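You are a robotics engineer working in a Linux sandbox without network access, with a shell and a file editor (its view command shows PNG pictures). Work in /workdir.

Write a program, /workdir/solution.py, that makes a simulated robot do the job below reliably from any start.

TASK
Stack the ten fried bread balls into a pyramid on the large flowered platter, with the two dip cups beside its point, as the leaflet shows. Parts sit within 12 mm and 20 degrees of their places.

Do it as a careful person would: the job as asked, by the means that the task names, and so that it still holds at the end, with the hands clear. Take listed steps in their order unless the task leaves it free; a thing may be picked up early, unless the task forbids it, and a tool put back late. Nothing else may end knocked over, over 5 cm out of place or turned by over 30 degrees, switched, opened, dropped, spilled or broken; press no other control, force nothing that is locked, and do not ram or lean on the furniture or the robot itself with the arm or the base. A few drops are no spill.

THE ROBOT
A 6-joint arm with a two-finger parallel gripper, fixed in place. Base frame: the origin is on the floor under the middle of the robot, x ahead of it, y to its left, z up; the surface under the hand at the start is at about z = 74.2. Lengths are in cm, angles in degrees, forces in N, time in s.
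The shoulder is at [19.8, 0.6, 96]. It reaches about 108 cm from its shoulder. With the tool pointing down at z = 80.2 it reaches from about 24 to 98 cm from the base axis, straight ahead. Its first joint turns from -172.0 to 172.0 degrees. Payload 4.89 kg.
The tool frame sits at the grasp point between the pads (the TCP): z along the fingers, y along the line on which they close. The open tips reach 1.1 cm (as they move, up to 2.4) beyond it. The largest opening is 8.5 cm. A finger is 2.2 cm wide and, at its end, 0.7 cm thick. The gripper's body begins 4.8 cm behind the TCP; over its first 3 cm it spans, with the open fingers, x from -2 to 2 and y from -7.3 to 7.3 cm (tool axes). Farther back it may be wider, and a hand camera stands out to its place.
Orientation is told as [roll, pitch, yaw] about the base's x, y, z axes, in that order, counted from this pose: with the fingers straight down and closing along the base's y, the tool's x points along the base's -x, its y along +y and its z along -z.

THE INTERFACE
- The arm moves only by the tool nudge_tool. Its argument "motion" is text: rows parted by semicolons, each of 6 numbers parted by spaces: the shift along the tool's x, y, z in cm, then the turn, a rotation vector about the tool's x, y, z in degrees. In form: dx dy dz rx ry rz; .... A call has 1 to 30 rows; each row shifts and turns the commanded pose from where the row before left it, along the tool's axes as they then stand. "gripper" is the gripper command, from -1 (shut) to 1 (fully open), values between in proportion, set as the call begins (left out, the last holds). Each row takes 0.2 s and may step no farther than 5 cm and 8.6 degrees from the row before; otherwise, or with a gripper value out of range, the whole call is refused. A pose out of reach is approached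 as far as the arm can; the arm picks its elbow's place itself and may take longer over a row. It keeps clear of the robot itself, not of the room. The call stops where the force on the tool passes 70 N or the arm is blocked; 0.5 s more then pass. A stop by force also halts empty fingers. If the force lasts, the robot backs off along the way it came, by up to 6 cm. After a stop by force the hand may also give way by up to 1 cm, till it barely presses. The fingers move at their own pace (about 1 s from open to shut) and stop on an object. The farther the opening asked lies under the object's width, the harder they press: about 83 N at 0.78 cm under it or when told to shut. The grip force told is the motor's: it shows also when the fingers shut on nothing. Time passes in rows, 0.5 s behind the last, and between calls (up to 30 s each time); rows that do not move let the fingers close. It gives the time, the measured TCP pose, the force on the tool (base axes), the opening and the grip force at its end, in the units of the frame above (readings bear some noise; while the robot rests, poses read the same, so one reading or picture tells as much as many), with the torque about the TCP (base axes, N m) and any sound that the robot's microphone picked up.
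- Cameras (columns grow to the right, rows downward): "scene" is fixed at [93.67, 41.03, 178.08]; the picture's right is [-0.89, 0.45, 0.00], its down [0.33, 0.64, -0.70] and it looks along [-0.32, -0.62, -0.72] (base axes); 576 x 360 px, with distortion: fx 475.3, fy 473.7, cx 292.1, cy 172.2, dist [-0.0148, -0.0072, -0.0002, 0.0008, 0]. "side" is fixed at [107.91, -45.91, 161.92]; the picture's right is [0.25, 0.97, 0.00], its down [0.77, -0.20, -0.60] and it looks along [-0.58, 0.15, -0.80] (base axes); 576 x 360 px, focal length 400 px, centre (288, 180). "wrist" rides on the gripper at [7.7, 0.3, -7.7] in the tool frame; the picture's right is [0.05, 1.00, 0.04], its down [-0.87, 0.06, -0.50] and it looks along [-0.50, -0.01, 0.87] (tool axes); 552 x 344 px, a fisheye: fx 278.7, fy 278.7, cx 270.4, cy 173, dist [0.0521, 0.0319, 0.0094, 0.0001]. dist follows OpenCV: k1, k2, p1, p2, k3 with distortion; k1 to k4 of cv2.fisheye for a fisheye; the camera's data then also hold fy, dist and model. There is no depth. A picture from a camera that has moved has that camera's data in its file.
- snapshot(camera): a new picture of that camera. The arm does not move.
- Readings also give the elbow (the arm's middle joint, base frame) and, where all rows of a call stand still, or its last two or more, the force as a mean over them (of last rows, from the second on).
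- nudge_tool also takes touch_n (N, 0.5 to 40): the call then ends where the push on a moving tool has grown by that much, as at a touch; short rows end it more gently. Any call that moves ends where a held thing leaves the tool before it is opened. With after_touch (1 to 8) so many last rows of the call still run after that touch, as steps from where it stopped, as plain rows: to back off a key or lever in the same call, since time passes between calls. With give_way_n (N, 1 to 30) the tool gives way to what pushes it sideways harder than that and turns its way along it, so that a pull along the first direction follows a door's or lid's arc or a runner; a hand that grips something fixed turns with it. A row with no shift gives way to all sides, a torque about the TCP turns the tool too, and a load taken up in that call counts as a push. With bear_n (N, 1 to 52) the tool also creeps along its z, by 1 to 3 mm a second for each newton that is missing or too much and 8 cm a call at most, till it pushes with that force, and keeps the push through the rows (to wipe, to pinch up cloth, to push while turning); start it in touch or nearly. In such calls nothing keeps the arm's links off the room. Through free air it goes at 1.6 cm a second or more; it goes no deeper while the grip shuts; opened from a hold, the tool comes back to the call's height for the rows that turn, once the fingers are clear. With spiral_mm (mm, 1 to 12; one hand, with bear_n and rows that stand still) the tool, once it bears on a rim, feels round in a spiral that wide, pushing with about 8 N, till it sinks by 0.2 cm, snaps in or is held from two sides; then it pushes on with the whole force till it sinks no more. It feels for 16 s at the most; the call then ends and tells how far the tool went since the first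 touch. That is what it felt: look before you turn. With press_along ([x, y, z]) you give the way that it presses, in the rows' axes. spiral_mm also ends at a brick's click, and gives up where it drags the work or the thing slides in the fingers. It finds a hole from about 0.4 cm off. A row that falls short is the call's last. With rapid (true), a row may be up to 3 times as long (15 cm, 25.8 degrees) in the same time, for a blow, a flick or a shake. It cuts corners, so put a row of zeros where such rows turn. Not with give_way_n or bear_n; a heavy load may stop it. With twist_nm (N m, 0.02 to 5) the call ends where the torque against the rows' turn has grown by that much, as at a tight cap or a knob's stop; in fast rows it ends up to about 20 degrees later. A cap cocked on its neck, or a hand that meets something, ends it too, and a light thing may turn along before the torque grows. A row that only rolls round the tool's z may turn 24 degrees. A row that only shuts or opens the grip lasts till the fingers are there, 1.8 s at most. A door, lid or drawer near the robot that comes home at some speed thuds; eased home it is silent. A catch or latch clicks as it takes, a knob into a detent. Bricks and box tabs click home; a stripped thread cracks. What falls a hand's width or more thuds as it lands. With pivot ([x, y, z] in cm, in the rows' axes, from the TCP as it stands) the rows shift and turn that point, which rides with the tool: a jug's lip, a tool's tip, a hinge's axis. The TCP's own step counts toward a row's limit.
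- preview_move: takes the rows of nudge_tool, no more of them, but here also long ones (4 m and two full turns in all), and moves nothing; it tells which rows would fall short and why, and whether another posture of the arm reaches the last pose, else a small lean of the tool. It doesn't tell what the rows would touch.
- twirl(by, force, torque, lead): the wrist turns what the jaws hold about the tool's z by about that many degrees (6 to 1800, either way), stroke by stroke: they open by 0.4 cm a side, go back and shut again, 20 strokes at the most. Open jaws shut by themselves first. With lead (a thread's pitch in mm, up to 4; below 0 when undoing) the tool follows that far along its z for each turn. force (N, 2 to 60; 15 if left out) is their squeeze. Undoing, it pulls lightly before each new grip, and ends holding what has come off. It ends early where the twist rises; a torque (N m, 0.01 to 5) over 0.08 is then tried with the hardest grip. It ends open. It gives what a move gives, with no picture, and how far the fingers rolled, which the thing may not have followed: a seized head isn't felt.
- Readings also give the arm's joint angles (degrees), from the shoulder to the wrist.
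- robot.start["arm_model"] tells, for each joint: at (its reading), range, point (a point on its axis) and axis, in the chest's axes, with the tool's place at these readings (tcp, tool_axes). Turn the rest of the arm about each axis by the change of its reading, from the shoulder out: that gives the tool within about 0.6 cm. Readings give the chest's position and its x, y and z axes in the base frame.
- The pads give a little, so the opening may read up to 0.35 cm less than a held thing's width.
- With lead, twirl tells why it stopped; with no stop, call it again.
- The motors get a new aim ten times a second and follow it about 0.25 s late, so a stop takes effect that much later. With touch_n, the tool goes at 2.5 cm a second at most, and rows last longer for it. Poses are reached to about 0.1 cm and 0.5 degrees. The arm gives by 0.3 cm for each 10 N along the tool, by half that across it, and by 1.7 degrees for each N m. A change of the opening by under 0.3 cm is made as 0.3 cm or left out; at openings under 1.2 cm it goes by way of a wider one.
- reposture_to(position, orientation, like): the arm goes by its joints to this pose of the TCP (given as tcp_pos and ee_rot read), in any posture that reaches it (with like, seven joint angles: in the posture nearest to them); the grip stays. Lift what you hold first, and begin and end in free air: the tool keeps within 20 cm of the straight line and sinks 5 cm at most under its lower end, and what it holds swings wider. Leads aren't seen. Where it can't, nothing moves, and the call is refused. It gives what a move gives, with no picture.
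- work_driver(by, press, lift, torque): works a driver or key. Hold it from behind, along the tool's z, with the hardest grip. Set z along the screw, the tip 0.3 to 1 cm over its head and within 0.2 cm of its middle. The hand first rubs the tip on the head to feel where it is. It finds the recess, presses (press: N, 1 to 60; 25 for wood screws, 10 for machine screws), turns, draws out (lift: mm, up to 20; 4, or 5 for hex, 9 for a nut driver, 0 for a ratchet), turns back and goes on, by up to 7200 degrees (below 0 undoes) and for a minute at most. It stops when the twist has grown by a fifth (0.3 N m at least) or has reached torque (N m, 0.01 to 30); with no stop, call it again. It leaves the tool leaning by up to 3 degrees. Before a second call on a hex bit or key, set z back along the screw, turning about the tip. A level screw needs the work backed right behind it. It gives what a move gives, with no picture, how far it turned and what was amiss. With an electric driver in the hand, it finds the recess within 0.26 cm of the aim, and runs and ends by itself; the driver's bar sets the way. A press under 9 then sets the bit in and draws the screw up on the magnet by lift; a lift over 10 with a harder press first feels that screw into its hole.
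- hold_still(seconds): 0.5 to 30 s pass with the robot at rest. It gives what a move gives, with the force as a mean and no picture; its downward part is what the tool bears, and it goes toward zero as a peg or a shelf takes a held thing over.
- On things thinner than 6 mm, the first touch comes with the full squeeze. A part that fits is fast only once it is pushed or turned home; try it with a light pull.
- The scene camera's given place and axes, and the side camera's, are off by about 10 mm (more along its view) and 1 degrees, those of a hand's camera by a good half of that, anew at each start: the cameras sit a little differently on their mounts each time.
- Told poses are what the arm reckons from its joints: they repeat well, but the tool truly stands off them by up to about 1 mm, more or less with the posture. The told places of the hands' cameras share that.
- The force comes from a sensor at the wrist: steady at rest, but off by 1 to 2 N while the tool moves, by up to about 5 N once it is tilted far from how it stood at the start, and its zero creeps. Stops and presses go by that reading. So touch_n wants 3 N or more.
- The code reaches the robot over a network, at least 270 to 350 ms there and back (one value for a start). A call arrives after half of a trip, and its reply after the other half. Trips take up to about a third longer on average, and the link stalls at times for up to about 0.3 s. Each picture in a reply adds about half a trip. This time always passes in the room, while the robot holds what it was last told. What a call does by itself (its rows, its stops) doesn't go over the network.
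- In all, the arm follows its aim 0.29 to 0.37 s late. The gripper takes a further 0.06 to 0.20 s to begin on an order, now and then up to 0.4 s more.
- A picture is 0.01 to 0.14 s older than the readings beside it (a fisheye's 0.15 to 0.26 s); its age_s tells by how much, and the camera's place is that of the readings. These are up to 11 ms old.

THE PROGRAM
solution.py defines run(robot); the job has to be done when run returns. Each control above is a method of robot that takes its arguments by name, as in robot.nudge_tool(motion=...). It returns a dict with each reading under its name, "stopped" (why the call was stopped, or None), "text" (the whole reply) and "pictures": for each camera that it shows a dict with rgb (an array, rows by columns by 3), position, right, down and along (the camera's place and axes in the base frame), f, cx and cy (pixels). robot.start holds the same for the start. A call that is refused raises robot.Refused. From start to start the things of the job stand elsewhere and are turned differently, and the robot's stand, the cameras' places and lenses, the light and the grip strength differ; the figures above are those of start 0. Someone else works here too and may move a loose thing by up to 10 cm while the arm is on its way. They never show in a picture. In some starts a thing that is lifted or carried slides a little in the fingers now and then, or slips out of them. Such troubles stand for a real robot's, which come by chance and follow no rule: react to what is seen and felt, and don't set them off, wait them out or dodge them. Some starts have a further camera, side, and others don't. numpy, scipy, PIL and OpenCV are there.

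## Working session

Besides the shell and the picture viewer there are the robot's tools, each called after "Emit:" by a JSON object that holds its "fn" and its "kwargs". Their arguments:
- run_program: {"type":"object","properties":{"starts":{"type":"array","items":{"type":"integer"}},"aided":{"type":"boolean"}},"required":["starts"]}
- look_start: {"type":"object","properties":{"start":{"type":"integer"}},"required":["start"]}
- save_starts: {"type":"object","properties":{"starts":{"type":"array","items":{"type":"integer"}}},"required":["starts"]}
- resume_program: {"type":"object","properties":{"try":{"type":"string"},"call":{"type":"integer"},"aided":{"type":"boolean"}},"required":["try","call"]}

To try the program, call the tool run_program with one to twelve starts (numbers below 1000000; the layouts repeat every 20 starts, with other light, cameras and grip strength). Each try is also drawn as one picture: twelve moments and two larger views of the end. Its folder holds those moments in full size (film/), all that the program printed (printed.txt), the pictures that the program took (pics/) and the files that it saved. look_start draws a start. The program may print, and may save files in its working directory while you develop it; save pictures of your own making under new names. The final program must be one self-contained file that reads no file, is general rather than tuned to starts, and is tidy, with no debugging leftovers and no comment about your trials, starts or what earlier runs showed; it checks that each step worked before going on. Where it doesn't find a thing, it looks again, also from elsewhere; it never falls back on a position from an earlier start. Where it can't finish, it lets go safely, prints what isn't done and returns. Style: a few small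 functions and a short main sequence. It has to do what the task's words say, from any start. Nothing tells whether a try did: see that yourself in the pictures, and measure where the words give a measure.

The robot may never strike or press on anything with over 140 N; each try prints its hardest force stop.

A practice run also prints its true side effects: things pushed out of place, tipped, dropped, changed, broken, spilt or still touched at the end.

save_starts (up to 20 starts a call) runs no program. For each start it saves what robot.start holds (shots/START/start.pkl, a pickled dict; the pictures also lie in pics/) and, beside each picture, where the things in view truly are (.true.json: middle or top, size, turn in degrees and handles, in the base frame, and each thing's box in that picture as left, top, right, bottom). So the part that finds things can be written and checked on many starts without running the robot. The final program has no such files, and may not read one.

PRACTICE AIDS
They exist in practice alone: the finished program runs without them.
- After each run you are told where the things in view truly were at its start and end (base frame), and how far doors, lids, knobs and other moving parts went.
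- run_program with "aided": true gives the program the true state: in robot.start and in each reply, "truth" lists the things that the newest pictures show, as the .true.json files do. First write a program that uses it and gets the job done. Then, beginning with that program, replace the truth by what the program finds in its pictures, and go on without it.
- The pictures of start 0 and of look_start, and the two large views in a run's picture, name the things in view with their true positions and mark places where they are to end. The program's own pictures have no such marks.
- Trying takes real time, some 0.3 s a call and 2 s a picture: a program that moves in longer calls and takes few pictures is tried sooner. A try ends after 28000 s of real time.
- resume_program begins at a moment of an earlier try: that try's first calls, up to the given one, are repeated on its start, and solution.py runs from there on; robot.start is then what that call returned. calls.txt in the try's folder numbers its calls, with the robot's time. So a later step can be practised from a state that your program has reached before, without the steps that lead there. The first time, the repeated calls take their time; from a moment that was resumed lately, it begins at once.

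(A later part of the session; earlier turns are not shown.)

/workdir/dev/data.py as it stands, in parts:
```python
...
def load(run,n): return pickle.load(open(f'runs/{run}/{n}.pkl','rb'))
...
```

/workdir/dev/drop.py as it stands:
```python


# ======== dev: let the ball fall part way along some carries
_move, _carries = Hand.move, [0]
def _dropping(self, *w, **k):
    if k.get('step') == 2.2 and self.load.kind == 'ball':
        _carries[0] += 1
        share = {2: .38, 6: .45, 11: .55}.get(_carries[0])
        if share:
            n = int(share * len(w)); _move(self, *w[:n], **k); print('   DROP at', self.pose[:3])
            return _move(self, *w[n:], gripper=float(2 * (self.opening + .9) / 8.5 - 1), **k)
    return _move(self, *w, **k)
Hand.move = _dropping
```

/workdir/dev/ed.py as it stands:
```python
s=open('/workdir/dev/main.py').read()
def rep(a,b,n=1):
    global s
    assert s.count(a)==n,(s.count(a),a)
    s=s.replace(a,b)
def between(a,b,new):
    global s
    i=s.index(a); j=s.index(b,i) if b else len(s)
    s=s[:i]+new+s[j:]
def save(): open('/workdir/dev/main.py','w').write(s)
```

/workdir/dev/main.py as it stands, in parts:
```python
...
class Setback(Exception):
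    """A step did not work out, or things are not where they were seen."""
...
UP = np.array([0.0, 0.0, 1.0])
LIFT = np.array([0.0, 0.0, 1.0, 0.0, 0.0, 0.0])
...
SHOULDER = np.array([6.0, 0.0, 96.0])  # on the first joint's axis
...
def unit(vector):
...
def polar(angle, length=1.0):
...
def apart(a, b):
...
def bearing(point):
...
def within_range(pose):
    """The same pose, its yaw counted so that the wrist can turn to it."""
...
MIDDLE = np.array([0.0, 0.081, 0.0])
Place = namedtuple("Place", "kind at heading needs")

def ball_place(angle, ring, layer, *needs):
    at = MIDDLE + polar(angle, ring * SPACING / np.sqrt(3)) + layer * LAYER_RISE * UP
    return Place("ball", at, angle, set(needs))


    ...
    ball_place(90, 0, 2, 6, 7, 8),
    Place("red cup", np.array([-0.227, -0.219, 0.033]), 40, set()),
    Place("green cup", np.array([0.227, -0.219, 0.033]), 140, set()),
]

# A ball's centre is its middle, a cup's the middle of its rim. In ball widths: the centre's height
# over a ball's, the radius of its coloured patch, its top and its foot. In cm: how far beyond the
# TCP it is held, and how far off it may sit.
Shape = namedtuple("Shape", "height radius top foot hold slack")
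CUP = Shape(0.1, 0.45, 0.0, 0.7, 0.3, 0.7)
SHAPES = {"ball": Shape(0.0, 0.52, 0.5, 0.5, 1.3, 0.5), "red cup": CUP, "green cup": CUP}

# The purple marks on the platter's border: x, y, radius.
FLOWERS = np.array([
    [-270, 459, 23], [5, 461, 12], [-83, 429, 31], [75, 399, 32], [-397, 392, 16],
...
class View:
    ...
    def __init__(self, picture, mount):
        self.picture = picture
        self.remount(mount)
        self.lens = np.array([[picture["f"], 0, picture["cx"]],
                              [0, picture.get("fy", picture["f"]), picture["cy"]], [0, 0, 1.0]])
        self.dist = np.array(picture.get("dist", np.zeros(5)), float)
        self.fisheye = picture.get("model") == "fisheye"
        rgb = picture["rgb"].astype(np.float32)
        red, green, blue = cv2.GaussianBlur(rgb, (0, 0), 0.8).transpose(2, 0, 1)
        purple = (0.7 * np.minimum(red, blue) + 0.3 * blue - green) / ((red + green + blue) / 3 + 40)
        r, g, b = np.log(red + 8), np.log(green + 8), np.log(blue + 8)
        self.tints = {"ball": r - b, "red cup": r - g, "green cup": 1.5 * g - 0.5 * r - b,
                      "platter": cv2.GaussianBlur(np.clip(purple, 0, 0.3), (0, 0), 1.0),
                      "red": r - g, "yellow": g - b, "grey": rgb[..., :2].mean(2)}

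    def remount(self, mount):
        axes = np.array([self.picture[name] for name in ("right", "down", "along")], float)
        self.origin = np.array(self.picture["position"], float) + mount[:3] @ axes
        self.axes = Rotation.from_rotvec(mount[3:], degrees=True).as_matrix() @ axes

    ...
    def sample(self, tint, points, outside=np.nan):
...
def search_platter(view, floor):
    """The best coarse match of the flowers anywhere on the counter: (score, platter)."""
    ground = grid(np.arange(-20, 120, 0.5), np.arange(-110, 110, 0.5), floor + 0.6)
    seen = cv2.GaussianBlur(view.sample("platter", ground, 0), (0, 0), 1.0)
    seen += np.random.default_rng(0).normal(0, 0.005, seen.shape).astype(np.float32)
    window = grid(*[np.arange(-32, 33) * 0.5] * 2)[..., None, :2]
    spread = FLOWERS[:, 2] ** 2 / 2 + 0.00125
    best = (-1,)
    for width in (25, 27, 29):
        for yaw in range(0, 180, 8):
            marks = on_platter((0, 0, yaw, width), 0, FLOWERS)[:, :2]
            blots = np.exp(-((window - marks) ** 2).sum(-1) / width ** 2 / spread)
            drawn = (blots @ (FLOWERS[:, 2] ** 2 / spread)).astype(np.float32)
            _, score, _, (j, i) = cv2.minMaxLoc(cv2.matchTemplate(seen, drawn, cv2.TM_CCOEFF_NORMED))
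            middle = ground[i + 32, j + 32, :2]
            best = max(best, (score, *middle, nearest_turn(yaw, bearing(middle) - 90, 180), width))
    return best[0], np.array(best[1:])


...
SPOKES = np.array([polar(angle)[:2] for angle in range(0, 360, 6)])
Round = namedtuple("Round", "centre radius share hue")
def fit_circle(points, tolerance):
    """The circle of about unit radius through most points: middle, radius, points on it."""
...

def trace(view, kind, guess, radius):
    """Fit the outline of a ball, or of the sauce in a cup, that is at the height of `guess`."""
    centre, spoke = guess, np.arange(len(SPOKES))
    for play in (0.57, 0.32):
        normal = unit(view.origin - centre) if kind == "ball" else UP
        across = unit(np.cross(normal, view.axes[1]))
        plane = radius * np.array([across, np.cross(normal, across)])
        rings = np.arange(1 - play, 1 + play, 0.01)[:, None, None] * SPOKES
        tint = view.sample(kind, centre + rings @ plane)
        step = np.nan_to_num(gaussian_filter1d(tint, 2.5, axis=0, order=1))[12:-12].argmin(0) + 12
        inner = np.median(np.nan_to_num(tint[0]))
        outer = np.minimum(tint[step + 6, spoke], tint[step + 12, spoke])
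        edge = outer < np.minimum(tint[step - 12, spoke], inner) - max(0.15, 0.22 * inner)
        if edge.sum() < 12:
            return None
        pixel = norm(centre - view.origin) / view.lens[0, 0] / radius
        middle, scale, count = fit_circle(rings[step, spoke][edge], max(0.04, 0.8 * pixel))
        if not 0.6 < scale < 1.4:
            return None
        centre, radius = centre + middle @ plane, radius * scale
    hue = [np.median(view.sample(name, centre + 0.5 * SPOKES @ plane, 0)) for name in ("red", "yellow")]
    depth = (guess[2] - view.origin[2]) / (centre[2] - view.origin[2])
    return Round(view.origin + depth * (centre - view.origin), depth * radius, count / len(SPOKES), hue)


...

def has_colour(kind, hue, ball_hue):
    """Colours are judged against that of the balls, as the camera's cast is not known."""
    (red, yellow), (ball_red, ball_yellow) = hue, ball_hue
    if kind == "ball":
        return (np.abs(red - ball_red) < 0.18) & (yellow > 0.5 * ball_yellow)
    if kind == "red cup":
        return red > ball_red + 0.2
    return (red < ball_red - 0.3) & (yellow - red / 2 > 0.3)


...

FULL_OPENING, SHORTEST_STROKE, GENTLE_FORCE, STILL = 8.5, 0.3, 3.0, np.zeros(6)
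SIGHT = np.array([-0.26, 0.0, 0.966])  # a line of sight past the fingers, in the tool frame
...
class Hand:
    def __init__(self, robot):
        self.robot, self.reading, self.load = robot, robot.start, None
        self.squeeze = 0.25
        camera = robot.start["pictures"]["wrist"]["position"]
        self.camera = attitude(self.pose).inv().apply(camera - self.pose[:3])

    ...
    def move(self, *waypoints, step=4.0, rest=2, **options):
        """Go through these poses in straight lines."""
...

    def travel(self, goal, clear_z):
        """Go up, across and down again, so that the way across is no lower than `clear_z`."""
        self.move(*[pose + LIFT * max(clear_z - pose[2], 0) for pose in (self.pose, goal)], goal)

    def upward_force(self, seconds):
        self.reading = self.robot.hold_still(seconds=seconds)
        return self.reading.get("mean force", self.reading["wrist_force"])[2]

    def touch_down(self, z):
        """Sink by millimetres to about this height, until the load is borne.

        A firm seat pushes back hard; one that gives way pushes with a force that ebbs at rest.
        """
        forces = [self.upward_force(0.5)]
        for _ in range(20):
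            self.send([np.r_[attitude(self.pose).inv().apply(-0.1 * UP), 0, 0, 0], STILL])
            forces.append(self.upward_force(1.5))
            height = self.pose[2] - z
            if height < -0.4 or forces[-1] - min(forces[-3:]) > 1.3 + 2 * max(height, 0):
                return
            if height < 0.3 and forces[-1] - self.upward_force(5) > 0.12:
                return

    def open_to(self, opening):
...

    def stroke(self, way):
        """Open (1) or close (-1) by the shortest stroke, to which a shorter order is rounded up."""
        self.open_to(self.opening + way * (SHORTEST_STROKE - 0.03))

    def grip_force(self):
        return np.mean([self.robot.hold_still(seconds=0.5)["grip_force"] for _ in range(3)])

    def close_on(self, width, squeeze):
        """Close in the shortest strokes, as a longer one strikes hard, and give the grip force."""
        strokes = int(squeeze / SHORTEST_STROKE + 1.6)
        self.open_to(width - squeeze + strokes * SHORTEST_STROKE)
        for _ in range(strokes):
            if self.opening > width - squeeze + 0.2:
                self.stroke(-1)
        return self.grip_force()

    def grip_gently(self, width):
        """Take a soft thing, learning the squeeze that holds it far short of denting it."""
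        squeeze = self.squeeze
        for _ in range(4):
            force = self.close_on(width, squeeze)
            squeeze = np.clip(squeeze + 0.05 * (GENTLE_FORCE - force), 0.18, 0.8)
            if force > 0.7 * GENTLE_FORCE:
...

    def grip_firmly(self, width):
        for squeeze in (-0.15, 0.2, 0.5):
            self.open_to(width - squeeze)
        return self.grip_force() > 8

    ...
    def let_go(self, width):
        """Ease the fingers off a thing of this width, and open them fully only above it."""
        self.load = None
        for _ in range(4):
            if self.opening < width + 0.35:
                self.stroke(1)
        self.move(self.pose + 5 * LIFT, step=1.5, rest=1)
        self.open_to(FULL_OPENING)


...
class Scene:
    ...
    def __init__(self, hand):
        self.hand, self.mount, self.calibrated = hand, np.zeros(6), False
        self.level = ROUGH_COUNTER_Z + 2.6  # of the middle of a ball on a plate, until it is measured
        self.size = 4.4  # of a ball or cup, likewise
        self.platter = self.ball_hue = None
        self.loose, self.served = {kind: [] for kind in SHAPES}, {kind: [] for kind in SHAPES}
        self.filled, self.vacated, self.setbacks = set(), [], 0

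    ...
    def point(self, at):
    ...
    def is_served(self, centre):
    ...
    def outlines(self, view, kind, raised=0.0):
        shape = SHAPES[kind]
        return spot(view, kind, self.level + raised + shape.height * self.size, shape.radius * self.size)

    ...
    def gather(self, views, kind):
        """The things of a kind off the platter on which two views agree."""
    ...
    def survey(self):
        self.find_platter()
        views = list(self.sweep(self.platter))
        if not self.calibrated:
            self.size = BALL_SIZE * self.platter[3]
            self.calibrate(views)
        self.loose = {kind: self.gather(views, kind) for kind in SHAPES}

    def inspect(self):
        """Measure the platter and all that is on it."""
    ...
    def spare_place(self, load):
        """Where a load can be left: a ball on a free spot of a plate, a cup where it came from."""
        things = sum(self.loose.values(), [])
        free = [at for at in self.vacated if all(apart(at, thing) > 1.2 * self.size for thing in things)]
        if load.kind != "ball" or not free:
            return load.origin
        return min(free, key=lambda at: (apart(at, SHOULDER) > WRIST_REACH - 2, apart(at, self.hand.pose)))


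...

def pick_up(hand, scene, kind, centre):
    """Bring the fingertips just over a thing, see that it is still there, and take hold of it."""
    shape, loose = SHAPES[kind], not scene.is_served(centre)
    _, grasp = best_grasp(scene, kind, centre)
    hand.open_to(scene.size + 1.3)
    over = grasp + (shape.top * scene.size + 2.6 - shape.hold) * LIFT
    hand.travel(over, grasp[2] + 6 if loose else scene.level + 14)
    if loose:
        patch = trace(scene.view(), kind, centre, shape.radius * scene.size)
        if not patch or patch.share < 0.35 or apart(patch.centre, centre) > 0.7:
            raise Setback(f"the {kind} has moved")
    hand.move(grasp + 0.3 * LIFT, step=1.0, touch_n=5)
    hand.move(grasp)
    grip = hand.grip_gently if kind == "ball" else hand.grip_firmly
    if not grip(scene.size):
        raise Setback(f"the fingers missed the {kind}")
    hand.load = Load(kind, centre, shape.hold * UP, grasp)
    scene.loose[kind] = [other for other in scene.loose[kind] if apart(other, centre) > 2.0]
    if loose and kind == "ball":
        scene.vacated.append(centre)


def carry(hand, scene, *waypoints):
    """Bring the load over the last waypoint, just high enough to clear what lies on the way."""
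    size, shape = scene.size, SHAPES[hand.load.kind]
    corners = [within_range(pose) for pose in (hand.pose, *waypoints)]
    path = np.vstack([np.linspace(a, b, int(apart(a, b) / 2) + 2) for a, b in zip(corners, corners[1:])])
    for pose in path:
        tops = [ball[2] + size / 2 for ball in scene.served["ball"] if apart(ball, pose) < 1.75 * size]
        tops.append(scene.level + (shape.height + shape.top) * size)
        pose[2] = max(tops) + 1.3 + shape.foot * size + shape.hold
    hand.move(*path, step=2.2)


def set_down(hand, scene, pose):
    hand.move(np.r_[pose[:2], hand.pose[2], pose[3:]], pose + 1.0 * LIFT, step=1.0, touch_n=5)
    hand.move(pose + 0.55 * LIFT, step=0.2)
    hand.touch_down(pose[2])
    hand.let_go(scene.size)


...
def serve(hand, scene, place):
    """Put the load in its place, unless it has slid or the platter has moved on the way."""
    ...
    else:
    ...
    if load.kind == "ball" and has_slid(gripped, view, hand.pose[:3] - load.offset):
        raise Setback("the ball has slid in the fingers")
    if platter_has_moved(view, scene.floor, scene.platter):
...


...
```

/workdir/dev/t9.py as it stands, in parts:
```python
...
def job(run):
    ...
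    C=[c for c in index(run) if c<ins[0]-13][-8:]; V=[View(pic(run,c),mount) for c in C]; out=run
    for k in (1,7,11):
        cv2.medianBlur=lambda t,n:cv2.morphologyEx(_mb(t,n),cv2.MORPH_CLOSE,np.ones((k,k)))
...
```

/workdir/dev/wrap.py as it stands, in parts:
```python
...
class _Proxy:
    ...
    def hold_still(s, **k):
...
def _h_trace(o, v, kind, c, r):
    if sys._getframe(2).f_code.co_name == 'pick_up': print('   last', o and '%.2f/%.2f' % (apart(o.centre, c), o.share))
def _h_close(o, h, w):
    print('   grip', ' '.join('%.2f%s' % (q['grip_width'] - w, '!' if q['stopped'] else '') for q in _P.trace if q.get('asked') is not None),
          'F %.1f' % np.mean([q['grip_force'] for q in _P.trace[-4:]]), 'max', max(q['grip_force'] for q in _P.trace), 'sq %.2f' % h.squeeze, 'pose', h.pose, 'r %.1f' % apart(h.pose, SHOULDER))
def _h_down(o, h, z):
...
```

```bash
cd /workdir/dev && python3 - <<'Q'
import ed
from ed import rep,between,save
rep('''Place = namedtuple("Place", "kind at heading needs")''','''Place = namedtuple("Place", "kind at heading slack needs")''')
rep('''    return Place("ball", at, angle, set(needs))''','''    return Place("ball", at, angle, 0.5 + 0.1 * layer, set(needs))''')
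rep('''40, set()),
    Place''','''40, 0.7, set()),
    Place''')
rep('''140, set()),''','''140, 0.7, set()),''')
between("# A ball's centre is its middle","# The purple marks",'''# A ball's centre is its middle, a cup's the middle of its rim. In ball widths: the centre's height
# over a ball's, the radius of the coloured patch, the top and the foot. In cm: how far beyond the
# TCP the centre is held. The tints set the patch off from its ground.
Shape = namedtuple("Shape", "height radius top foot hold tints")
SHAPES = {"ball": Shape(0.0, 0.52, 0.5, 0.5, 1.3, ["golden crust", "ruddy crust"]),
          "red cup": Shape(0.1, 0.45, 0.0, 0.7, 0.3, ["red"]),
          "green cup": Shape(0.1, 0.45, 0.0, 0.7, 0.3, ["green"])}

''')
between('''        self.tints = {''','''    def remount''','''        self.tints = {"golden crust": r - b, "ruddy crust": 3 * (r - g), "red": r - g, "yellow": g - b,
                      "green": 1.5 * g - 0.5 * r - b, "grey": rgb[..., :2].mean(2),
                      "purple": cv2.GaussianBlur(np.clip(purple, 0, 0.3), (0, 0), 1.0)}

''')
rep('view.sample("platter"','view.sample("purple"',2)
between("def trace(","def has_colour",'''def trace(view, tint, guess, radius):
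    """Fit the outline of a ball, or of the sauce in a cup, that is at the height of `guess`."""
    centre, spoke = guess, np.arange(len(SPOKES))
    for play in (0.57, 0.32):
        normal = unit(view.origin - centre) if "crust" in tint else UP
        across = unit(np.cross(normal, view.axes[1]))
        plane = radius * np.array([across, np.cross(normal, across)])
        rings = np.arange(1 - play, 1 + play, 0.01)[:, None, None] * SPOKES
        seen = view.sample(tint, centre + rings @ plane)
        step = np.nan_to_num(gaussian_filter1d(seen, 2.5, axis=0, order=1))[12:-12].argmin(0) + 12
        inner = np.median(np.nan_to_num(seen[0]))
        outer = np.minimum(seen[step + 6, spoke], seen[step + 12, spoke])
        edge = outer < np.minimum(seen[step - 12, spoke], inner) - max(0.15, 0.22 * inner)
        if edge.sum() < 12:
            return None
        pixel = norm(centre - view.origin) / view.lens[0, 0] / radius
        middle, scale, count = fit_circle(rings[step, spoke][edge], max(0.04, 0.8 * pixel))
        if not 0.6 < scale < 1.4:
            return None
        centre, radius = centre + middle @ plane, radius * scale
    hue = [np.median(view.sample(name, centre + SPOKES @ plane / 2, 0)) for name in ("red", "yellow")]
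    depth = (guess[2] - view.origin[2]) / (centre[2] - view.origin[2])
    return Round(view.origin + depth * (centre - view.origin), depth * radius, count / len(SPOKES), hue)


def blobs(view, tint, z, radius):
    """Where at height z there are patches of a tint that could hold about this radius."""
    unglared = cv2.morphologyEx(cv2.medianBlur(view.tints[tint], 5), cv2.MORPH_CLOSE, np.ones((7, 7)))
    guesses = []
    for level in np.arange(1.5, 0.2, -0.12):
        inset = cv2.distanceTransform((unglared > level).astype(np.uint8), cv2.DIST_L2, 5)
        peaks = (inset > 4) & (inset < 100) & (inset == cv2.dilate(inset, np.ones((11, 11))))
        for row, column in np.argwhere(peaks):
            ray = view.ray(column, row)
            distance = (z - view.origin[2]) / min(ray[2], -0.01)
            guess, scale = view.origin + distance * ray, distance / view.lens[0, 0] / radius
            if (ray[2] < -0.5 and 0.55 < inset[row, column] * scale < 1.3
                    and all(apart(guess, other) > 0.3 * radius for other in guesses)):
                guesses.append(guess)
    return guesses


def spot(view, tints, z, radius):
    """All round patches of these tints that have about this radius at height z."""
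    found = []
    for tint in tints:
        for guess in blobs(view, tint, z, radius):
            if all(apart(guess, other.centre) > radius or other.share < 0.6 for other in found):
                patch = trace(view, tint, guess, radius)
                if patch and patch.share >= 0.4 and 0.8 < patch.radius / radius < 1.22:
                    found.append(patch)
    found.sort(key=lambda patch: -patch.share)
    return [patch for i, patch in enumerate(found)
            if all(apart(patch.centre, better.centre) > radius for better in found[:i])]


''')
rep('''FULL_OPENING, SHORTEST_STROKE, GENTLE_FORCE, STILL = 8.5, 0.3, 3.0, np.zeros(6)''','''FULL_OPENING, STILL = 8.5, np.zeros(6)
LEAST_ORDER = 0.235  # is made as the jaws' shortest stroke; a longer one strikes hard''')
rep('''        self.squeeze = 0.25
''','')
between("    def travel(","    def upward_force",'''    def travel(self, goal, clear_z):
        """Go up to `clear_z`, across and down. Tall things stand at the back, so cross in front."""
        near, far = sorted((self.pose, goal), key=lambda pose: apart(pose, SHOULDER))
        corner = np.r_[(SHOULDER + polar(bearing(far), apart(near, SHOULDER)))[:2], far[2:]]
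        self.move(*[pose + LIFT * max(clear_z - pose[2], 0) for pose in (self.pose, corner, goal)], goal)

''')
rep('''self.upward_force(5) > 0.12:''','''self.upward_force(5) > 0.07 + 0.2 * height:''')
between("    def stroke(","    def grip_firmly",'''    def grip_force(self):
        forces = []
        for _ in range(3):
            self.reading = self.robot.hold_still(seconds=0.5)
            forces.append(self.reading["grip_force"])
        return np.median(forces)

    def grip_gently(self, width):
        """Close on a soft thing stroke by stroke, until it is held, far short of a dent."""
        self.open_to(width + 0.42)
        self.open_to(self.opening - LEAST_ORDER)
        for enough in (2.1, 1.3, 1.0):
            self.open_to(self.opening - LEAST_ORDER)
            if self.grip_force() > enough:
                return True
        return False

''')
rep("self.stroke(1)","self.open_to(self.opening + LEAST_ORDER)")
rep("self.filled, self.vacated, self.setbacks = set(), [], 0","self.filled, self.plate_spots, self.setbacks = set(), [], 0")
rep('''        return spot(view, kind, self.level + raised + shape.height * self.size, shape.radius * self.size)''','''        z = self.level + raised + shape.height * self.size
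        return spot(view, shape.tints, z, shape.radius * self.size)''')
rep('''        self.loose = {kind: self.gather(views, kind) for kind in SHAPES}
''','''        self.loose = {kind: self.gather(views, kind) for kind in SHAPES}
        self.plate_spots = self.plate_spots or list(self.loose["ball"])
''')
rep("self.vacated if","self.plate_spots if")
between("    if loose:\n        patch = trace","    hand.move(grasp + 0.3",'''    if loose and not is_still_there(scene, kind, centre):
        raise Setback(f"the {kind} has moved")
''')
rep('''def pick_up(''','''def is_still_there(scene, kind, centre):
    view, shape = scene.view(), SHAPES[kind]
    patches = [trace(view, tint, centre, shape.radius * scene.size) for tint in shape.tints]
    return any(patch and patch.share > 0.35 and apart(patch.centre, centre) < 0.7 for patch in patches)


def pick_up(''')
rep('''    if loose and kind == "ball":
        scene.vacated.append(centre)
''','')
between("def carry(","def set_down",'''def carry(hand, scene, *waypoints):
    """Bring the load over the last waypoint, just high enough to clear what lies on the way."""
    size, shape, start = scene.size, SHAPES[hand.load.kind], hand.pose
    if hand.load.kind == "ball" and not scene.is_served(start[:3]):
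        home = min(*scene.plate_spots, waypoints[0], key=lambda at: apart(at, start))
        waypoints = (np.r_[home[:2], start[2:]], *waypoints)  # the clear way back for a runaway
    corners = [within_range(pose) for pose in (start, *waypoints)]
    path = np.vstack([np.linspace(a, b, int(apart(a, b) / 2) + 2) for a, b in zip(corners, corners[1:])])
    balls = scene.served["ball"] + scene.loose["ball"]
    rims = scene.level + SHAPES["red cup"].height * size
    for pose in path:
        tops = [ball[2] + size / 2 for ball in balls if apart(ball, pose) < 1.75 * size]
        pose[2] = max(tops, default=rims) + 1.3 + shape.foot * size + shape.hold
    hand.move(*path, step=2.2)


''')
save()
Q
sed -i "s/'sq %.2f' % h.squeeze, //; s/co_name == 'pick_up'/co_name in ('is_still_there', '<listcomp>') and kind != 'ruddy crust'/" wrap.py
sed -i "s/for k in (1,7,11):/for k in (1,):/" t9.py; time OMP_NUM_THREADS=1 python3 t9.py; python3 --version
```

```text
009_start41 | 1/3 1/7 10/56
009_start50 | 1/4 1/4 10/58
009_start51 | 1/4 1/6 10/54
009_start59 | 1/4 1/6 10/51
029_start42 | 1/7 1/5 10/61
010_start43 | 1/5 1/7 10/53
029_start44 | 1/7 1/3 10/60
027_start46 | 1/7 1/4 10/55
027_start48 | 1/7 1/3 10/60
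029_start49 | 1/5 1/6 10/50
010_start53 | 1/5 1/7 10/59
010_start54 | 1/4 1/6 10/56
027_start65 | 1/5 1/6 10/53
027_start67 | 1/8 1/6 10/64
027_start71 | 1/4 1/6 10/52
027_start76 | 1/7 1/3 10/59
029_start60 | 1/7 1/6 10/54
029_start63 | 1/4 1/7 10/59
029_start75 | 1/7 1/4 10/52
029_start77 | 1/3 1/5 10/48
029_start78 | 1/7 1/4 10/51
Python 3.13.15
real	0m58.764s
user	1m53.204s
sys	0m0.346s
```

```bash
cd /workdir && sed -i 's/home = min(\*scene.plate_spots, waypoints\[0\], key/home = min([*scene.plate_spots, waypoints[0]], key/' dev/main.py
cat dev/main.py dev/wrap.py dev/drop.py > solution.py
```

```text
(no output)
```

Emit:
{"fn": "run_program", "kwargs": {"starts": [44,49,46,54,63,75]}}

```text
start 44: the program ran to its end; ended at 75 s after 34 calls; force stops 0; side effects: none; picture: runs/034_start44/film.png
truly, at the start (base frame, cm): fried bread ball middle [37.9, -44.2, 76.3], turned 83.0 degrees; fried bread ball middle [70.4, 12.8, 76.3], turned -130.0 degrees; fried bread ball middle [46.5, -43.0, 76.3], turned 60.0 degrees; fried bread ball middle [79.1, 14.5, 76.3], turned 69.0 degrees; fried bread ball middle [47.3, -36.8, 76.3], turned 38.0 degrees; fried bread ball middle [76.3, 22.8, 76.3], turned 50.0 degrees; fried bread ball middle [41.5, -32.0, 76.3], turned 140.0 degrees; fried bread ball middle [69.4, 21.2, 76.3], turned -136.0 degrees; fried bread ball middle [35.1, -38.1, 76.3], turned 108.0 degrees; fried bread ball middle [64.9, 15.8, 76.3], turned -93.0 degrees; tomato sauce cup middle [51.3, 11.0, 75.3], turned -134.0 degrees; mint chutney cup middle [27.1, -27.2, 75.3], turned -121.0 degrees; steel draining plate middle [72.0, 18.2, 74.4], turned 50.0 degrees
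truly, at the end (base frame, cm): fried bread ball middle [37.9, -44.2, 76.3], turned 83.0 degrees; fried bread ball middle [70.4, 12.8, 76.3], turned -130.0 degrees; fried bread ball middle [46.5, -43.0, 76.3], turned 60.0 degrees; fried bread ball middle [79.1, 14.5, 76.3], turned 69.0 degrees; fried bread ball middle [47.3, -36.8, 76.3], turned 38.0 degrees; fried bread ball middle [76.3, 22.8, 76.3], turned 50.0 degrees; fried bread ball middle [41.5, -32.0, 76.3], turned 140.0 degrees; fried bread ball middle [69.4, 21.2, 76.3], turned -136.0 degrees; fried bread ball middle [35.1, -38.1, 76.3], turned 108.0 degrees; fried bread ball middle [64.9, 15.8, 76.3], turned -93.0 degrees; tomato sauce cup middle [51.3, 11.0, 75.3], turned -134.0 degrees; mint chutney cup middle [27.1, -27.2, 75.3], turned -121.0 degrees; large flowered platter middle [57.0, -11.6, 74.6], turned -131.0 degrees; platter leaflet middle [84.3, -26.5, 87.9], turned -124.0 degrees; steel draining plate middle [43.2, -39.7, 74.4], turned 41.0 degrees; steel draining plate middle [72.0, 18.2, 74.4], turned 50.0 degrees

start 49: the program ran to its end; ended at 76 s after 34 calls; force stops 0; side effects: none; picture: runs/034_start49/film.png
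truly, at the start (base frame, cm): fried bread ball middle [32.8, -66.7, 77.2], turned 2.0 degrees; fried bread ball middle [83.5, -25.1, 77.2], turned -39.0 degrees; fried bread ball middle [43.4, -68.1, 77.2], turned -111.0 degrees; fried bread ball middle [93.4, -21.0, 77.2], turned -20.0 degrees; fried bread ball middle [41.5, -59.4, 77.2], turned 117.0 degrees; fried bread ball middle [90.5, -13.7, 77.2], turned -57.0 degrees; fried bread ball middle [38.1, -54.7, 77.2], turned -96.0 degrees; fried bread ball middle [84.5, -13.6, 77.2], turned 162.0 degrees; fried bread ball middle [28.6, -60.9, 77.2], turned -143.0 degrees; fried bread ball middle [77.3, -17.7, 77.2], turned 58.0 degrees; tomato sauce cup middle [30.8, -37.0, 76.1], turned 106.0 degrees; mint chutney cup middle [72.8, -9.3, 76.1], turned 141.0 degrees; steel draining plate middle [86.4, -18.9, 75.4], turned 32.0 degrees
truly, at the end (base frame, cm): fried bread ball middle [32.8, -66.7, 77.2], turned 2.0 degrees; fried bread ball middle [83.5, -25.1, 77.2], turned -39.0 degrees; fried bread ball middle [43.4, -68.1, 77.2], turned -111.0 degrees; fried bread ball middle [93.4, -21.0, 77.2], turned -20.0 degrees; fried bread ball middle [41.5, -59.4, 77.2], turned 117.0 degrees; fried bread ball middle [90.5, -13.7, 77.2], turned -57.0 degrees; fried bread ball middle [38.1, -54.7, 77.2], turned -96.0 degrees; fried bread ball middle [84.5, -13.6, 77.2], turned 162.0 degrees; fried bread ball middle [28.6, -60.9, 77.2], turned -143.0 degrees; fried bread ball middle [77.3, -17.7, 77.2], turned 58.0 degrees; tomato sauce cup middle [30.8, -37.0, 76.1], turned 106.0 degrees; mint chutney cup middle [72.8, -9.3, 76.1], turned 141.0 degrees; large flowered platter middle [58.5, -37.8, 75.5], turned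 -155.0 degrees; platter leaflet middle [84.4, -53.3, 87.1], turned -154.0 degrees; steel draining plate middle [36.8, -62.1, 75.4], turned 35.0 degrees; steel draining plate middle [86.4, -18.9, 75.4], turned 32.0 degrees

start 46: the program ran to its end; ended at 75 s after 33 calls; force stops 0; side effects: none; picture: runs/034_start46/film.png
truly, at the start (base frame, cm): fried bread ball middle [33.8, -58.0, 77.0], turned 98.0 degrees; fried bread ball middle [91.0, -14.2, 77.0], turned -56.0 degrees; fried bread ball middle [43.0, -56.7, 77.0], turned 47.0 degrees; fried bread ball middle [97.0, -11.0, 77.0], turned 26.0 degrees; fried bread ball middle [47.7, -50.5, 77.0], turned -111.0 degrees; fried bread ball middle [93.2, -2.5, 77.0], turned 159.0 degrees; fried bread ball middle [40.3, -44.2, 77.0], turned 81.0 degrees; fried bread ball middle [87.2, -3.6, 77.0], turned 43.0 degrees; fried bread ball middle [34.1, -47.3, 77.0], turned 33.0 degrees; fried bread ball middle [82.4, -8.6, 77.0], turned 150.0 degrees; tomato sauce cup middle [70.1, -4.0, 75.9], turned -11.0 degrees; mint chutney cup middle [48.4, -23.2, 75.9], turned 172.0 degrees; large flowered platter middle [67.4, -32.7, 75.3], turned -140.0 degrees
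truly, at the end (base frame, cm): fried bread ball middle [33.8, -58.0, 77.0], turned 98.0 degrees; fried bread ball middle [91.0, -14.2, 77.0], turned -56.0 degrees; fried bread ball middle [43.0, -56.7, 77.0], turned 47.0 degrees; fried bread ball middle [97.0, -11.0, 77.0], turned 26.0 degrees; fried bread ball middle [47.7, -50.5, 77.0], turned -111.0 degrees; fried bread ball middle [93.2, -2.5, 77.0], turned 159.0 degrees; fried bread ball middle [40.3, -44.2, 77.0], turned 81.0 degrees; fried bread ball middle [87.2, -3.6, 77.0], turned 43.0 degrees; fried bread ball middle [34.1, -47.3, 77.0], turned 33.0 degrees; fried bread ball middle [82.4, -8.6, 77.0], turned 150.0 degrees; tomato sauce cup middle [70.1, -4.0, 75.9], turned -11.0 degrees; mint chutney cup middle [48.4, -23.2, 75.9], turned 172.0 degrees; large flowered platter middle [67.4, -32.7, 75.3], turned -140.0 degrees; platter leaflet middle [85.3, -56.4, 88.5], turned -142.0 degrees; steel draining plate middle [40.1, -52.5, 75.0], turned 23.0 degrees; steel draining plate middle [89.8, -8.3, 75.0], turned 41.0 degrees

start 54: the program ran to its end; ended at 75 s after 33 calls; force stops 0; side effects: none; picture: runs/034_start54/film.png
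truly, at the start (base frame, cm): fried bread ball middle [48.7, -45.4, 75.5], turned -54.0 degrees; fried bread ball middle [87.0, -7.0, 75.5], turned -79.0 degrees; fried bread ball middle [54.8, -43.9, 75.5], turned 137.0 degrees; fried bread ball middle [94.0, -7.6, 75.5], turned 179.0 degrees; fried bread ball middle [55.0, -38.0, 75.5], turned -8.0 degrees; fried bread ball middle [95.8, 0.6, 75.5], turned 96.0 degrees; fried bread ball middle [46.6, -35.3, 75.5], turned 129.0 degrees; fried bread ball middle [89.2, 5.4, 75.5], turned -165.0 degrees; fried bread ball middle [42.4, -41.1, 75.5], turned 100.0 degrees; fried bread ball middle [84.5, -0.7, 75.5], turned 176.0 degrees; tomato sauce cup middle [46.4, -23.5, 74.5], turned 107.0 degrees; mint chutney cup middle [72.0, 3.6, 74.5], turned -116.0 degrees; steel draining plate middle [49.1, -42.1, 73.7], turned 64.0 degrees
truly, at the end (base frame, cm): fried bread ball middle [48.7, -45.4, 75.5], turned -54.0 degrees; fried bread ball middle [87.0, -7.0, 75.5], turned -79.0 degrees; fried bread ball middle [54.8, -43.9, 75.5], turned 137.0 degrees; fried bread ball middle [94.0, -7.6, 75.5], turned 179.0 degrees; fried bread ball middle [55.0, -38.0, 75.5], turned -8.0 degrees; fried bread ball middle [95.8, 0.6, 75.5], turned 96.0 degrees; fried bread ball middle [46.6, -35.3, 75.5], turned 129.0 degrees; fried bread ball middle [89.2, 5.4, 75.5], turned -165.0 degrees; fried bread ball middle [42.4, -41.1, 75.5], turned 100.0 degrees; fried bread ball middle [84.5, -0.7, 75.5], turned 176.0 degrees; tomato sauce cup middle [46.4, -23.5, 74.5], turned 107.0 degrees; mint chutney cup middle [72.0, 3.6, 74.5], turned -116.0 degrees; large flowered platter middle [73.3, -22.4, 73.9], turned -127.0 degrees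; platter leaflet middle [94.7, -45.5, 85.9], turned -125.0 degrees; steel draining plate middle [89.9, -1.7, 73.7], turned 24.0 degrees; steel draining plate middle [49.1, -42.1, 73.7], turned 64.0 degrees

start 63: the program ran to its end; ended at 75 s after 33 calls; force stops 0; side effects: none; picture: runs/034_start63/film.png
truly, at the start (base frame, cm): fried bread ball middle [12.2, -57.4, 75.8], turned -59.0 degrees; fried bread ball middle [74.0, -22.2, 75.8], turned 161.0 degrees; fried bread ball middle [24.1, -59.2, 75.8], turned -10.0 degrees; fried bread ball middle [83.2, -20.4, 75.8], turned 162.0 degrees; fried bread ball middle [27.6, -51.5, 75.8], turned 134.0 degrees; fried bread ball middle [83.6, -12.8, 75.8], turned -14.0 degrees; fried bread ball middle [21.6, -45.8, 75.8], turned 159.0 degrees; fried bread ball middle [76.1, -13.5, 75.8], turned -108.0 degrees; fried bread ball middle [14.1, -47.8, 75.8], turned -166.0 degrees; fried bread ball middle [69.9, -17.2, 75.8], turned 9.0 degrees; tomato sauce cup middle [35.5, -21.9, 74.7], turned 148.0 degrees; mint chutney cup middle [58.1, -8.3, 74.7], turned 107.0 degrees; steel draining plate middle [77.4, -17.8, 73.7], turned 29.0 degrees; large flowered platter middle [50.0, -35.9, 74.1], turned -114.0 degrees
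truly, at the end (base frame, cm): fried bread ball middle [12.2, -57.4, 75.8], turned -59.0 degrees; fried bread ball middle [74.0, -22.2, 75.8], turned 161.0 degrees; fried bread ball middle [24.1, -59.2, 75.8], turned -10.0 degrees; fried bread ball middle [83.2, -20.4, 75.8], turned 162.0 degrees; fried bread ball middle [27.6, -51.5, 75.8], turned 134.0 degrees; fried bread ball middle [83.6, -12.8, 75.8], turned -14.0 degrees; fried bread ball middle [21.6, -45.8, 75.8], turned 159.0 degrees; fried bread ball middle [76.1, -13.5, 75.8], turned -108.0 degrees; fried bread ball middle [14.1, -47.8, 75.8], turned -166.0 degrees; fried bread ball middle [69.9, -17.2, 75.8], turned 9.0 degrees; tomato sauce cup middle [35.5, -21.9, 74.7], turned 148.0 degrees; mint chutney cup middle [58.1, -8.3, 74.7], turned 107.0 degrees; large flowered platter middle [50.0, -35.9, 74.1], turned -114.0 degrees; platter leaflet middle [67.3, -59.8, 87.0], turned -143.0 degrees; steel draining plate middle [77.4, -17.8, 73.7], turned 29.0 degrees; steel draining plate middle [19.8, -53.8, 73.7], turned 24.0 degrees

start 75: the program ran to its end; ended at 80 s after 33 calls; force stops 0; side effects: none; picture: runs/034_start75/film.png
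truly, at the start (base frame, cm): fried bread ball middle [38.1, -46.7, 77.0], turned -8.0 degrees; fried bread ball middle [89.4, -2.2, 77.0], turned 23.0 degrees; fried bread ball middle [44.8, -41.2, 77.0], turned -42.0 degrees; fried bread ball middle [93.7, 3.3, 77.0], turned 133.0 degrees; fried bread ball middle [43.9, -35.2, 77.0], turned -71.0 degrees; fried bread ball middle [88.7, 11.3, 77.0], turned 117.0 degrees; fried bread ball middle [34.4, -33.8, 77.0], turned -120.0 degrees; fried bread ball middle [81.3, 6.5, 77.0], turned 32.0 degrees; fried bread ball middle [32.7, -40.7, 77.0], turned 133.0 degrees; fried bread ball middle [82.4, 0.2, 77.0], turned -3.0 degrees; tomato sauce cup middle [63.4, 13.7, 76.0], turned 161.0 degrees; mint chutney cup middle [39.4, -17.3, 76.0], turned 120.0 degrees; steel draining plate middle [38.4, -40.6, 75.0], turned 64.0 degrees; large flowered platter middle [62.5, -19.3, 75.4], turned -142.0 degrees
truly, at the end (base frame, cm): fried bread ball middle [38.1, -46.7, 77.0], turned -8.0 degrees; fried bread ball middle [89.4, -2.2, 77.0], turned 23.0 degrees; fried bread ball middle [44.8, -41.2, 77.0], turned -42.0 degrees; fried bread ball middle [93.7, 3.3, 77.0], turned 133.0 degrees; fried bread ball middle [43.9, -35.2, 77.0], turned -71.0 degrees; fried bread ball middle [88.7, 11.3, 77.0], turned 117.0 degrees; fried bread ball middle [34.4, -33.8, 77.0], turned -120.0 degrees; fried bread ball middle [81.3, 6.5, 77.0], turned 32.0 degrees; fried bread ball middle [32.7, -40.7, 77.0], turned 133.0 degrees; fried bread ball middle [82.4, 0.2, 77.0], turned -3.0 degrees; tomato sauce cup middle [63.4, 13.7, 76.0], turned 161.0 degrees; mint chutney cup middle [39.4, -17.3, 76.0], turned 120.0 degrees;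 large flowered platter middle [62.5, -19.3, 75.4], turned -142.0 degrees; platter leaflet middle [85.3, -43.5, 88.1], turned -128.0 degrees; steel draining plate middle [38.4, -40.6, 75.0], turned 64.0 degrees; steel draining plate middle [87.1, 3.0, 75.0], turned 57.0 degrees
```

```bash
cd /workdir && cp dev/main.py solution.py; bash dev/sum.sh 034 | sed 's/the ball has slid in the fingers/slid/g' | cut -c1-300
```

```text
== 034_start44 AttributeError: 'Shape' object has no attribute 's END calls 34 cpu 8 
Traceback (most recent call last):; filled
== 034_start46 AttributeError: 'Shape' object has no attribute 's END calls 33 cpu 8 
Traceback (most recent call last):; filled
== 034_start49 AttributeError: 'Shape' object has no attribute 's END calls 34 cpu 9 
Traceback (most recent call last):; filled
== 034_start54 AttributeError: 'Shape' object has no attribute 's END calls 33 cpu 9 
Traceback (most recent call last):; filled
== 034_start63 AttributeError: 'Shape' object has no attribute 's END calls 33 cpu 9 
Traceback (most recent call last):; filled
== 034_start75 AttributeError: 'Shape' object has no attribute 's END calls 33 cpu 13 
Traceback (most recent call last):; filled
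  File "<stdin>", line 6, in <module>
ValueError: max() iterable argument is empty
Traceback (most recent call last):
  File "<stdin>", line 6, in <module>
ValueError: max() iterable argument is empty
Traceback (most recent call last):
  File "<stdin>", line 6, in <module>
ValueError: max() iterable argument is empty
Traceback (most recent call last):
  File "<stdin>", line 6, in <module>
ValueError: max() iterable argument is empty
Traceback (most recent call last):
  File "<stdin>", line 6, in <module>
ValueError: max() iterable argument is empty
Traceback (most recent call last):
  File "<stdin>", line 6, in <module>
ValueError: max() iterable argument is empty
```

```bash
cd /workdir/dev && python3 - <<'Q'
from ed import rep,between,save
rep('''            at, slack = self.point(place.at), SHAPES[place.kind].slack
            if any(apart(c, at) < slack and''','''            at = self.point(place.at)
            if any(apart(c, at) < place.slack and''')
save()
Q
cd .. ; cat dev/main.py dev/wrap.py dev/drop.py > solution.py
```

```text
(no output)
```

Emit:
{"fn": "run_program", "kwargs": {"starts": [49]}}

```text
start 49: the program ran to its end; ended at 1462 s after 740 calls; force stops 0; side effects: none; picture: runs/035_start49/film.png
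truly, at the start (base frame, cm): fried bread ball middle [32.8, -66.7, 77.2], turned 2.0 degrees; fried bread ball middle [83.5, -25.1, 77.2], turned -39.0 degrees; fried bread ball middle [43.4, -68.1, 77.2], turned -111.0 degrees; fried bread ball middle [93.4, -21.0, 77.2], turned -20.0 degrees; fried bread ball middle [41.5, -59.4, 77.2], turned 117.0 degrees; fried bread ball middle [90.5, -13.7, 77.2], turned -57.0 degrees; fried bread ball middle [38.1, -54.7, 77.2], turned -96.0 degrees; fried bread ball middle [84.5, -13.6, 77.2], turned 162.0 degrees; fried bread ball middle [28.6, -60.9, 77.2], turned -143.0 degrees; fried bread ball middle [77.3, -17.7, 77.2], turned 58.0 degrees; tomato sauce cup middle [30.8, -37.0, 76.1], turned 106.0 degrees; mint chutney cup middle [72.8, -9.3, 76.1], turned 141.0 degrees; steel draining plate middle [86.4, -18.9, 75.4], turned 32.0 degrees
truly, at the end (base frame, cm): fried bread ball middle [56.7, -44.1, 77.3], turned -89.0 degrees; fried bread ball middle [62.7, -39.7, 80.6], turned -5.0 degrees; fried bread ball middle [57.4, -34.4, 77.3], turned -140.0 degrees; fried bread ball middle [59.9, -39.6, 84.0], turned -48.0 degrees; fried bread ball middle [56.8, -39.3, 77.3], turned 149.0 degrees; fried bread ball middle [58.4, -37.0, 80.4], turned -103.0 degrees; fried bread ball middle [61.0, -42.0, 77.3], turned -125.0 degrees; fried bread ball middle [58.1, -41.8, 80.6], turned 77.0 degrees; fried bread ball middle [61.3, -37.2, 77.3], turned 103.0 degrees; fried bread ball middle [65.7, -40.3, 77.3], turned 168.0 degrees; tomato sauce cup middle [61.8, -29.7, 76.6], turned 27.0 degrees; mint chutney cup middle [51.0, -34.8, 76.6], turned 157.0 degrees; large flowered platter middle [58.8, -37.5, 75.5], turned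 -155.0 degrees; platter leaflet middle [84.4, -53.3, 87.1], turned -154.0 degrees; steel draining plate middle [36.8, -62.1, 75.4], turned 35.0 degrees
```

```bash
cd /workdir && bash dev/sum.sh 035 | sed 's/the ball has slid in the fingers/slid/g' | cut -c1-300; grep -E "DROP|grip" runs/035_start49/log.txt | cut -c1-110
```

```text
== 035_start49 The pyramid and both cups are in place. END calls 740 cpu 37 
: slid;: slid;: slid; filled 0 1 1 2 3 4 4 5 6 7 8 8 9 9 10 11 12
   F 2.0 3.5 2.7 2.5 2.1 2.8 3.0 3.5 3.1 2.2 2.8 3.5 3.2 2.4 28.2 28.9 sq ! 1
   last max 0.34 min share 0.23 down 0.07:2.5 0.10:3.2 0.10:3.3 0.10:3.6 0.52:2.9 0.14:3.1 0.12:0.6(-0.10) 0.17:-0.2(-0.18) 0.19:1.6(-0.46) 0.07:3.1 0.01:0.2(-0.10) 0.02:3.2 0.12:2.8
   grip 0.39 0.10 -0.17 -0.41 F 2.0 max 2.3 pose [ 38.15 -54.73  78.47   0.1   -0.1  -36.1 ] r 63.5
   grip 0.40 0.11 -0.13 -0.37 F 3.5 max 3.9 pose [ 28.7  -60.88  78.59  -0.4    0.2  -36.  ] r 65.0
   DROP at [ 36.64 -54.91  84.05]
   grip 0.46 0.16 -0.10 -0.33 F 2.7 max 3.0 pose [ 36.65 -54.89  78.51  -0.3   -0.2  -35.4 ] r 62.9
   grip 0.39 0.10 -0.17 -0.41 F 2.5 max 2.6 pose [ 41.52 -59.33  78.51   0.2   -0.1  -35.9 ] r 69.1
   grip 0.46 0.16 -0.10 -0.33 F 2.1 max 2.3 pose [ 32.83 -66.73  78.5    0.1    0.1  -36.  ] r 71.9
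   grip 0.40 0.11 -0.16 -0.40 F 2.8 max 2.9 pose [ 77.28 -17.64  78.53   0.4   -0.3  -36.2 ] r 73.4
   DROP at [ 73.28 -24.63  82.31]
   grip 0.46 0.16 -0.10 -0.33 F 3.0 max 3.7 pose [ 70.52 -27.48  78.65  -0.1   -0.3  -35.7 ] r 70.1
   grip 0.40 0.11 -0.16 -0.37 F 3.5 max 3.8 pose [ 43.53 -68.13  78.55   0.     0.3  -35.1 ] r 77.8
   grip 0.40 0.11 -0.16 -0.40 F 3.1 max 3.6 pose [ 84.5  -13.59  78.62   0.2   -0.2  -35.2 ] r 79.7
   grip 0.46 0.19 -0.10 -0.33 F 2.2 max 2.5 pose [ 83.46 -25.1   78.53  -0.4   -0.2  -35.3 ] r 81.4
   grip 0.40 0.11 -0.16 -0.37 F 2.8 max 3.0 pose [ 90.4  -13.55  78.55   0.4    0.1  -36.  ] r 85.5
   DROP at [ 76.1  -24.4   82.41]
   grip 0.46 0.19 -0.10 -0.33 F 3.5 max 4.0 pose [ 70.49 -26.92  78.63  -0.3   -0.3  -35.6 ] r 69.9
   grip 0.40 0.11 -0.16 -0.37 F 3.2 max 3.6 pose [ 93.18 -20.95  78.55   0.9   -2.3  -35.  ] r 89.7
   grip 0.46 0.19 -0.10 -0.33 F 2.4 max 2.8 pose [ 90.35 -13.69  78.56  -0.1    0.2  -35.  ] r 85.5
   grip 0.18 -0.06 -0.06 F 28.2 max 28.5 pose [ 30.79 -37.    77.9    0.1    0.1  -35.2 ] r 44.5
   grip 0.16 -0.05! -0.05 F 28.9 max 29.3 pose [ 72.82  -9.26  77.96   0.2    0.   -35.4 ] r 67.5
```

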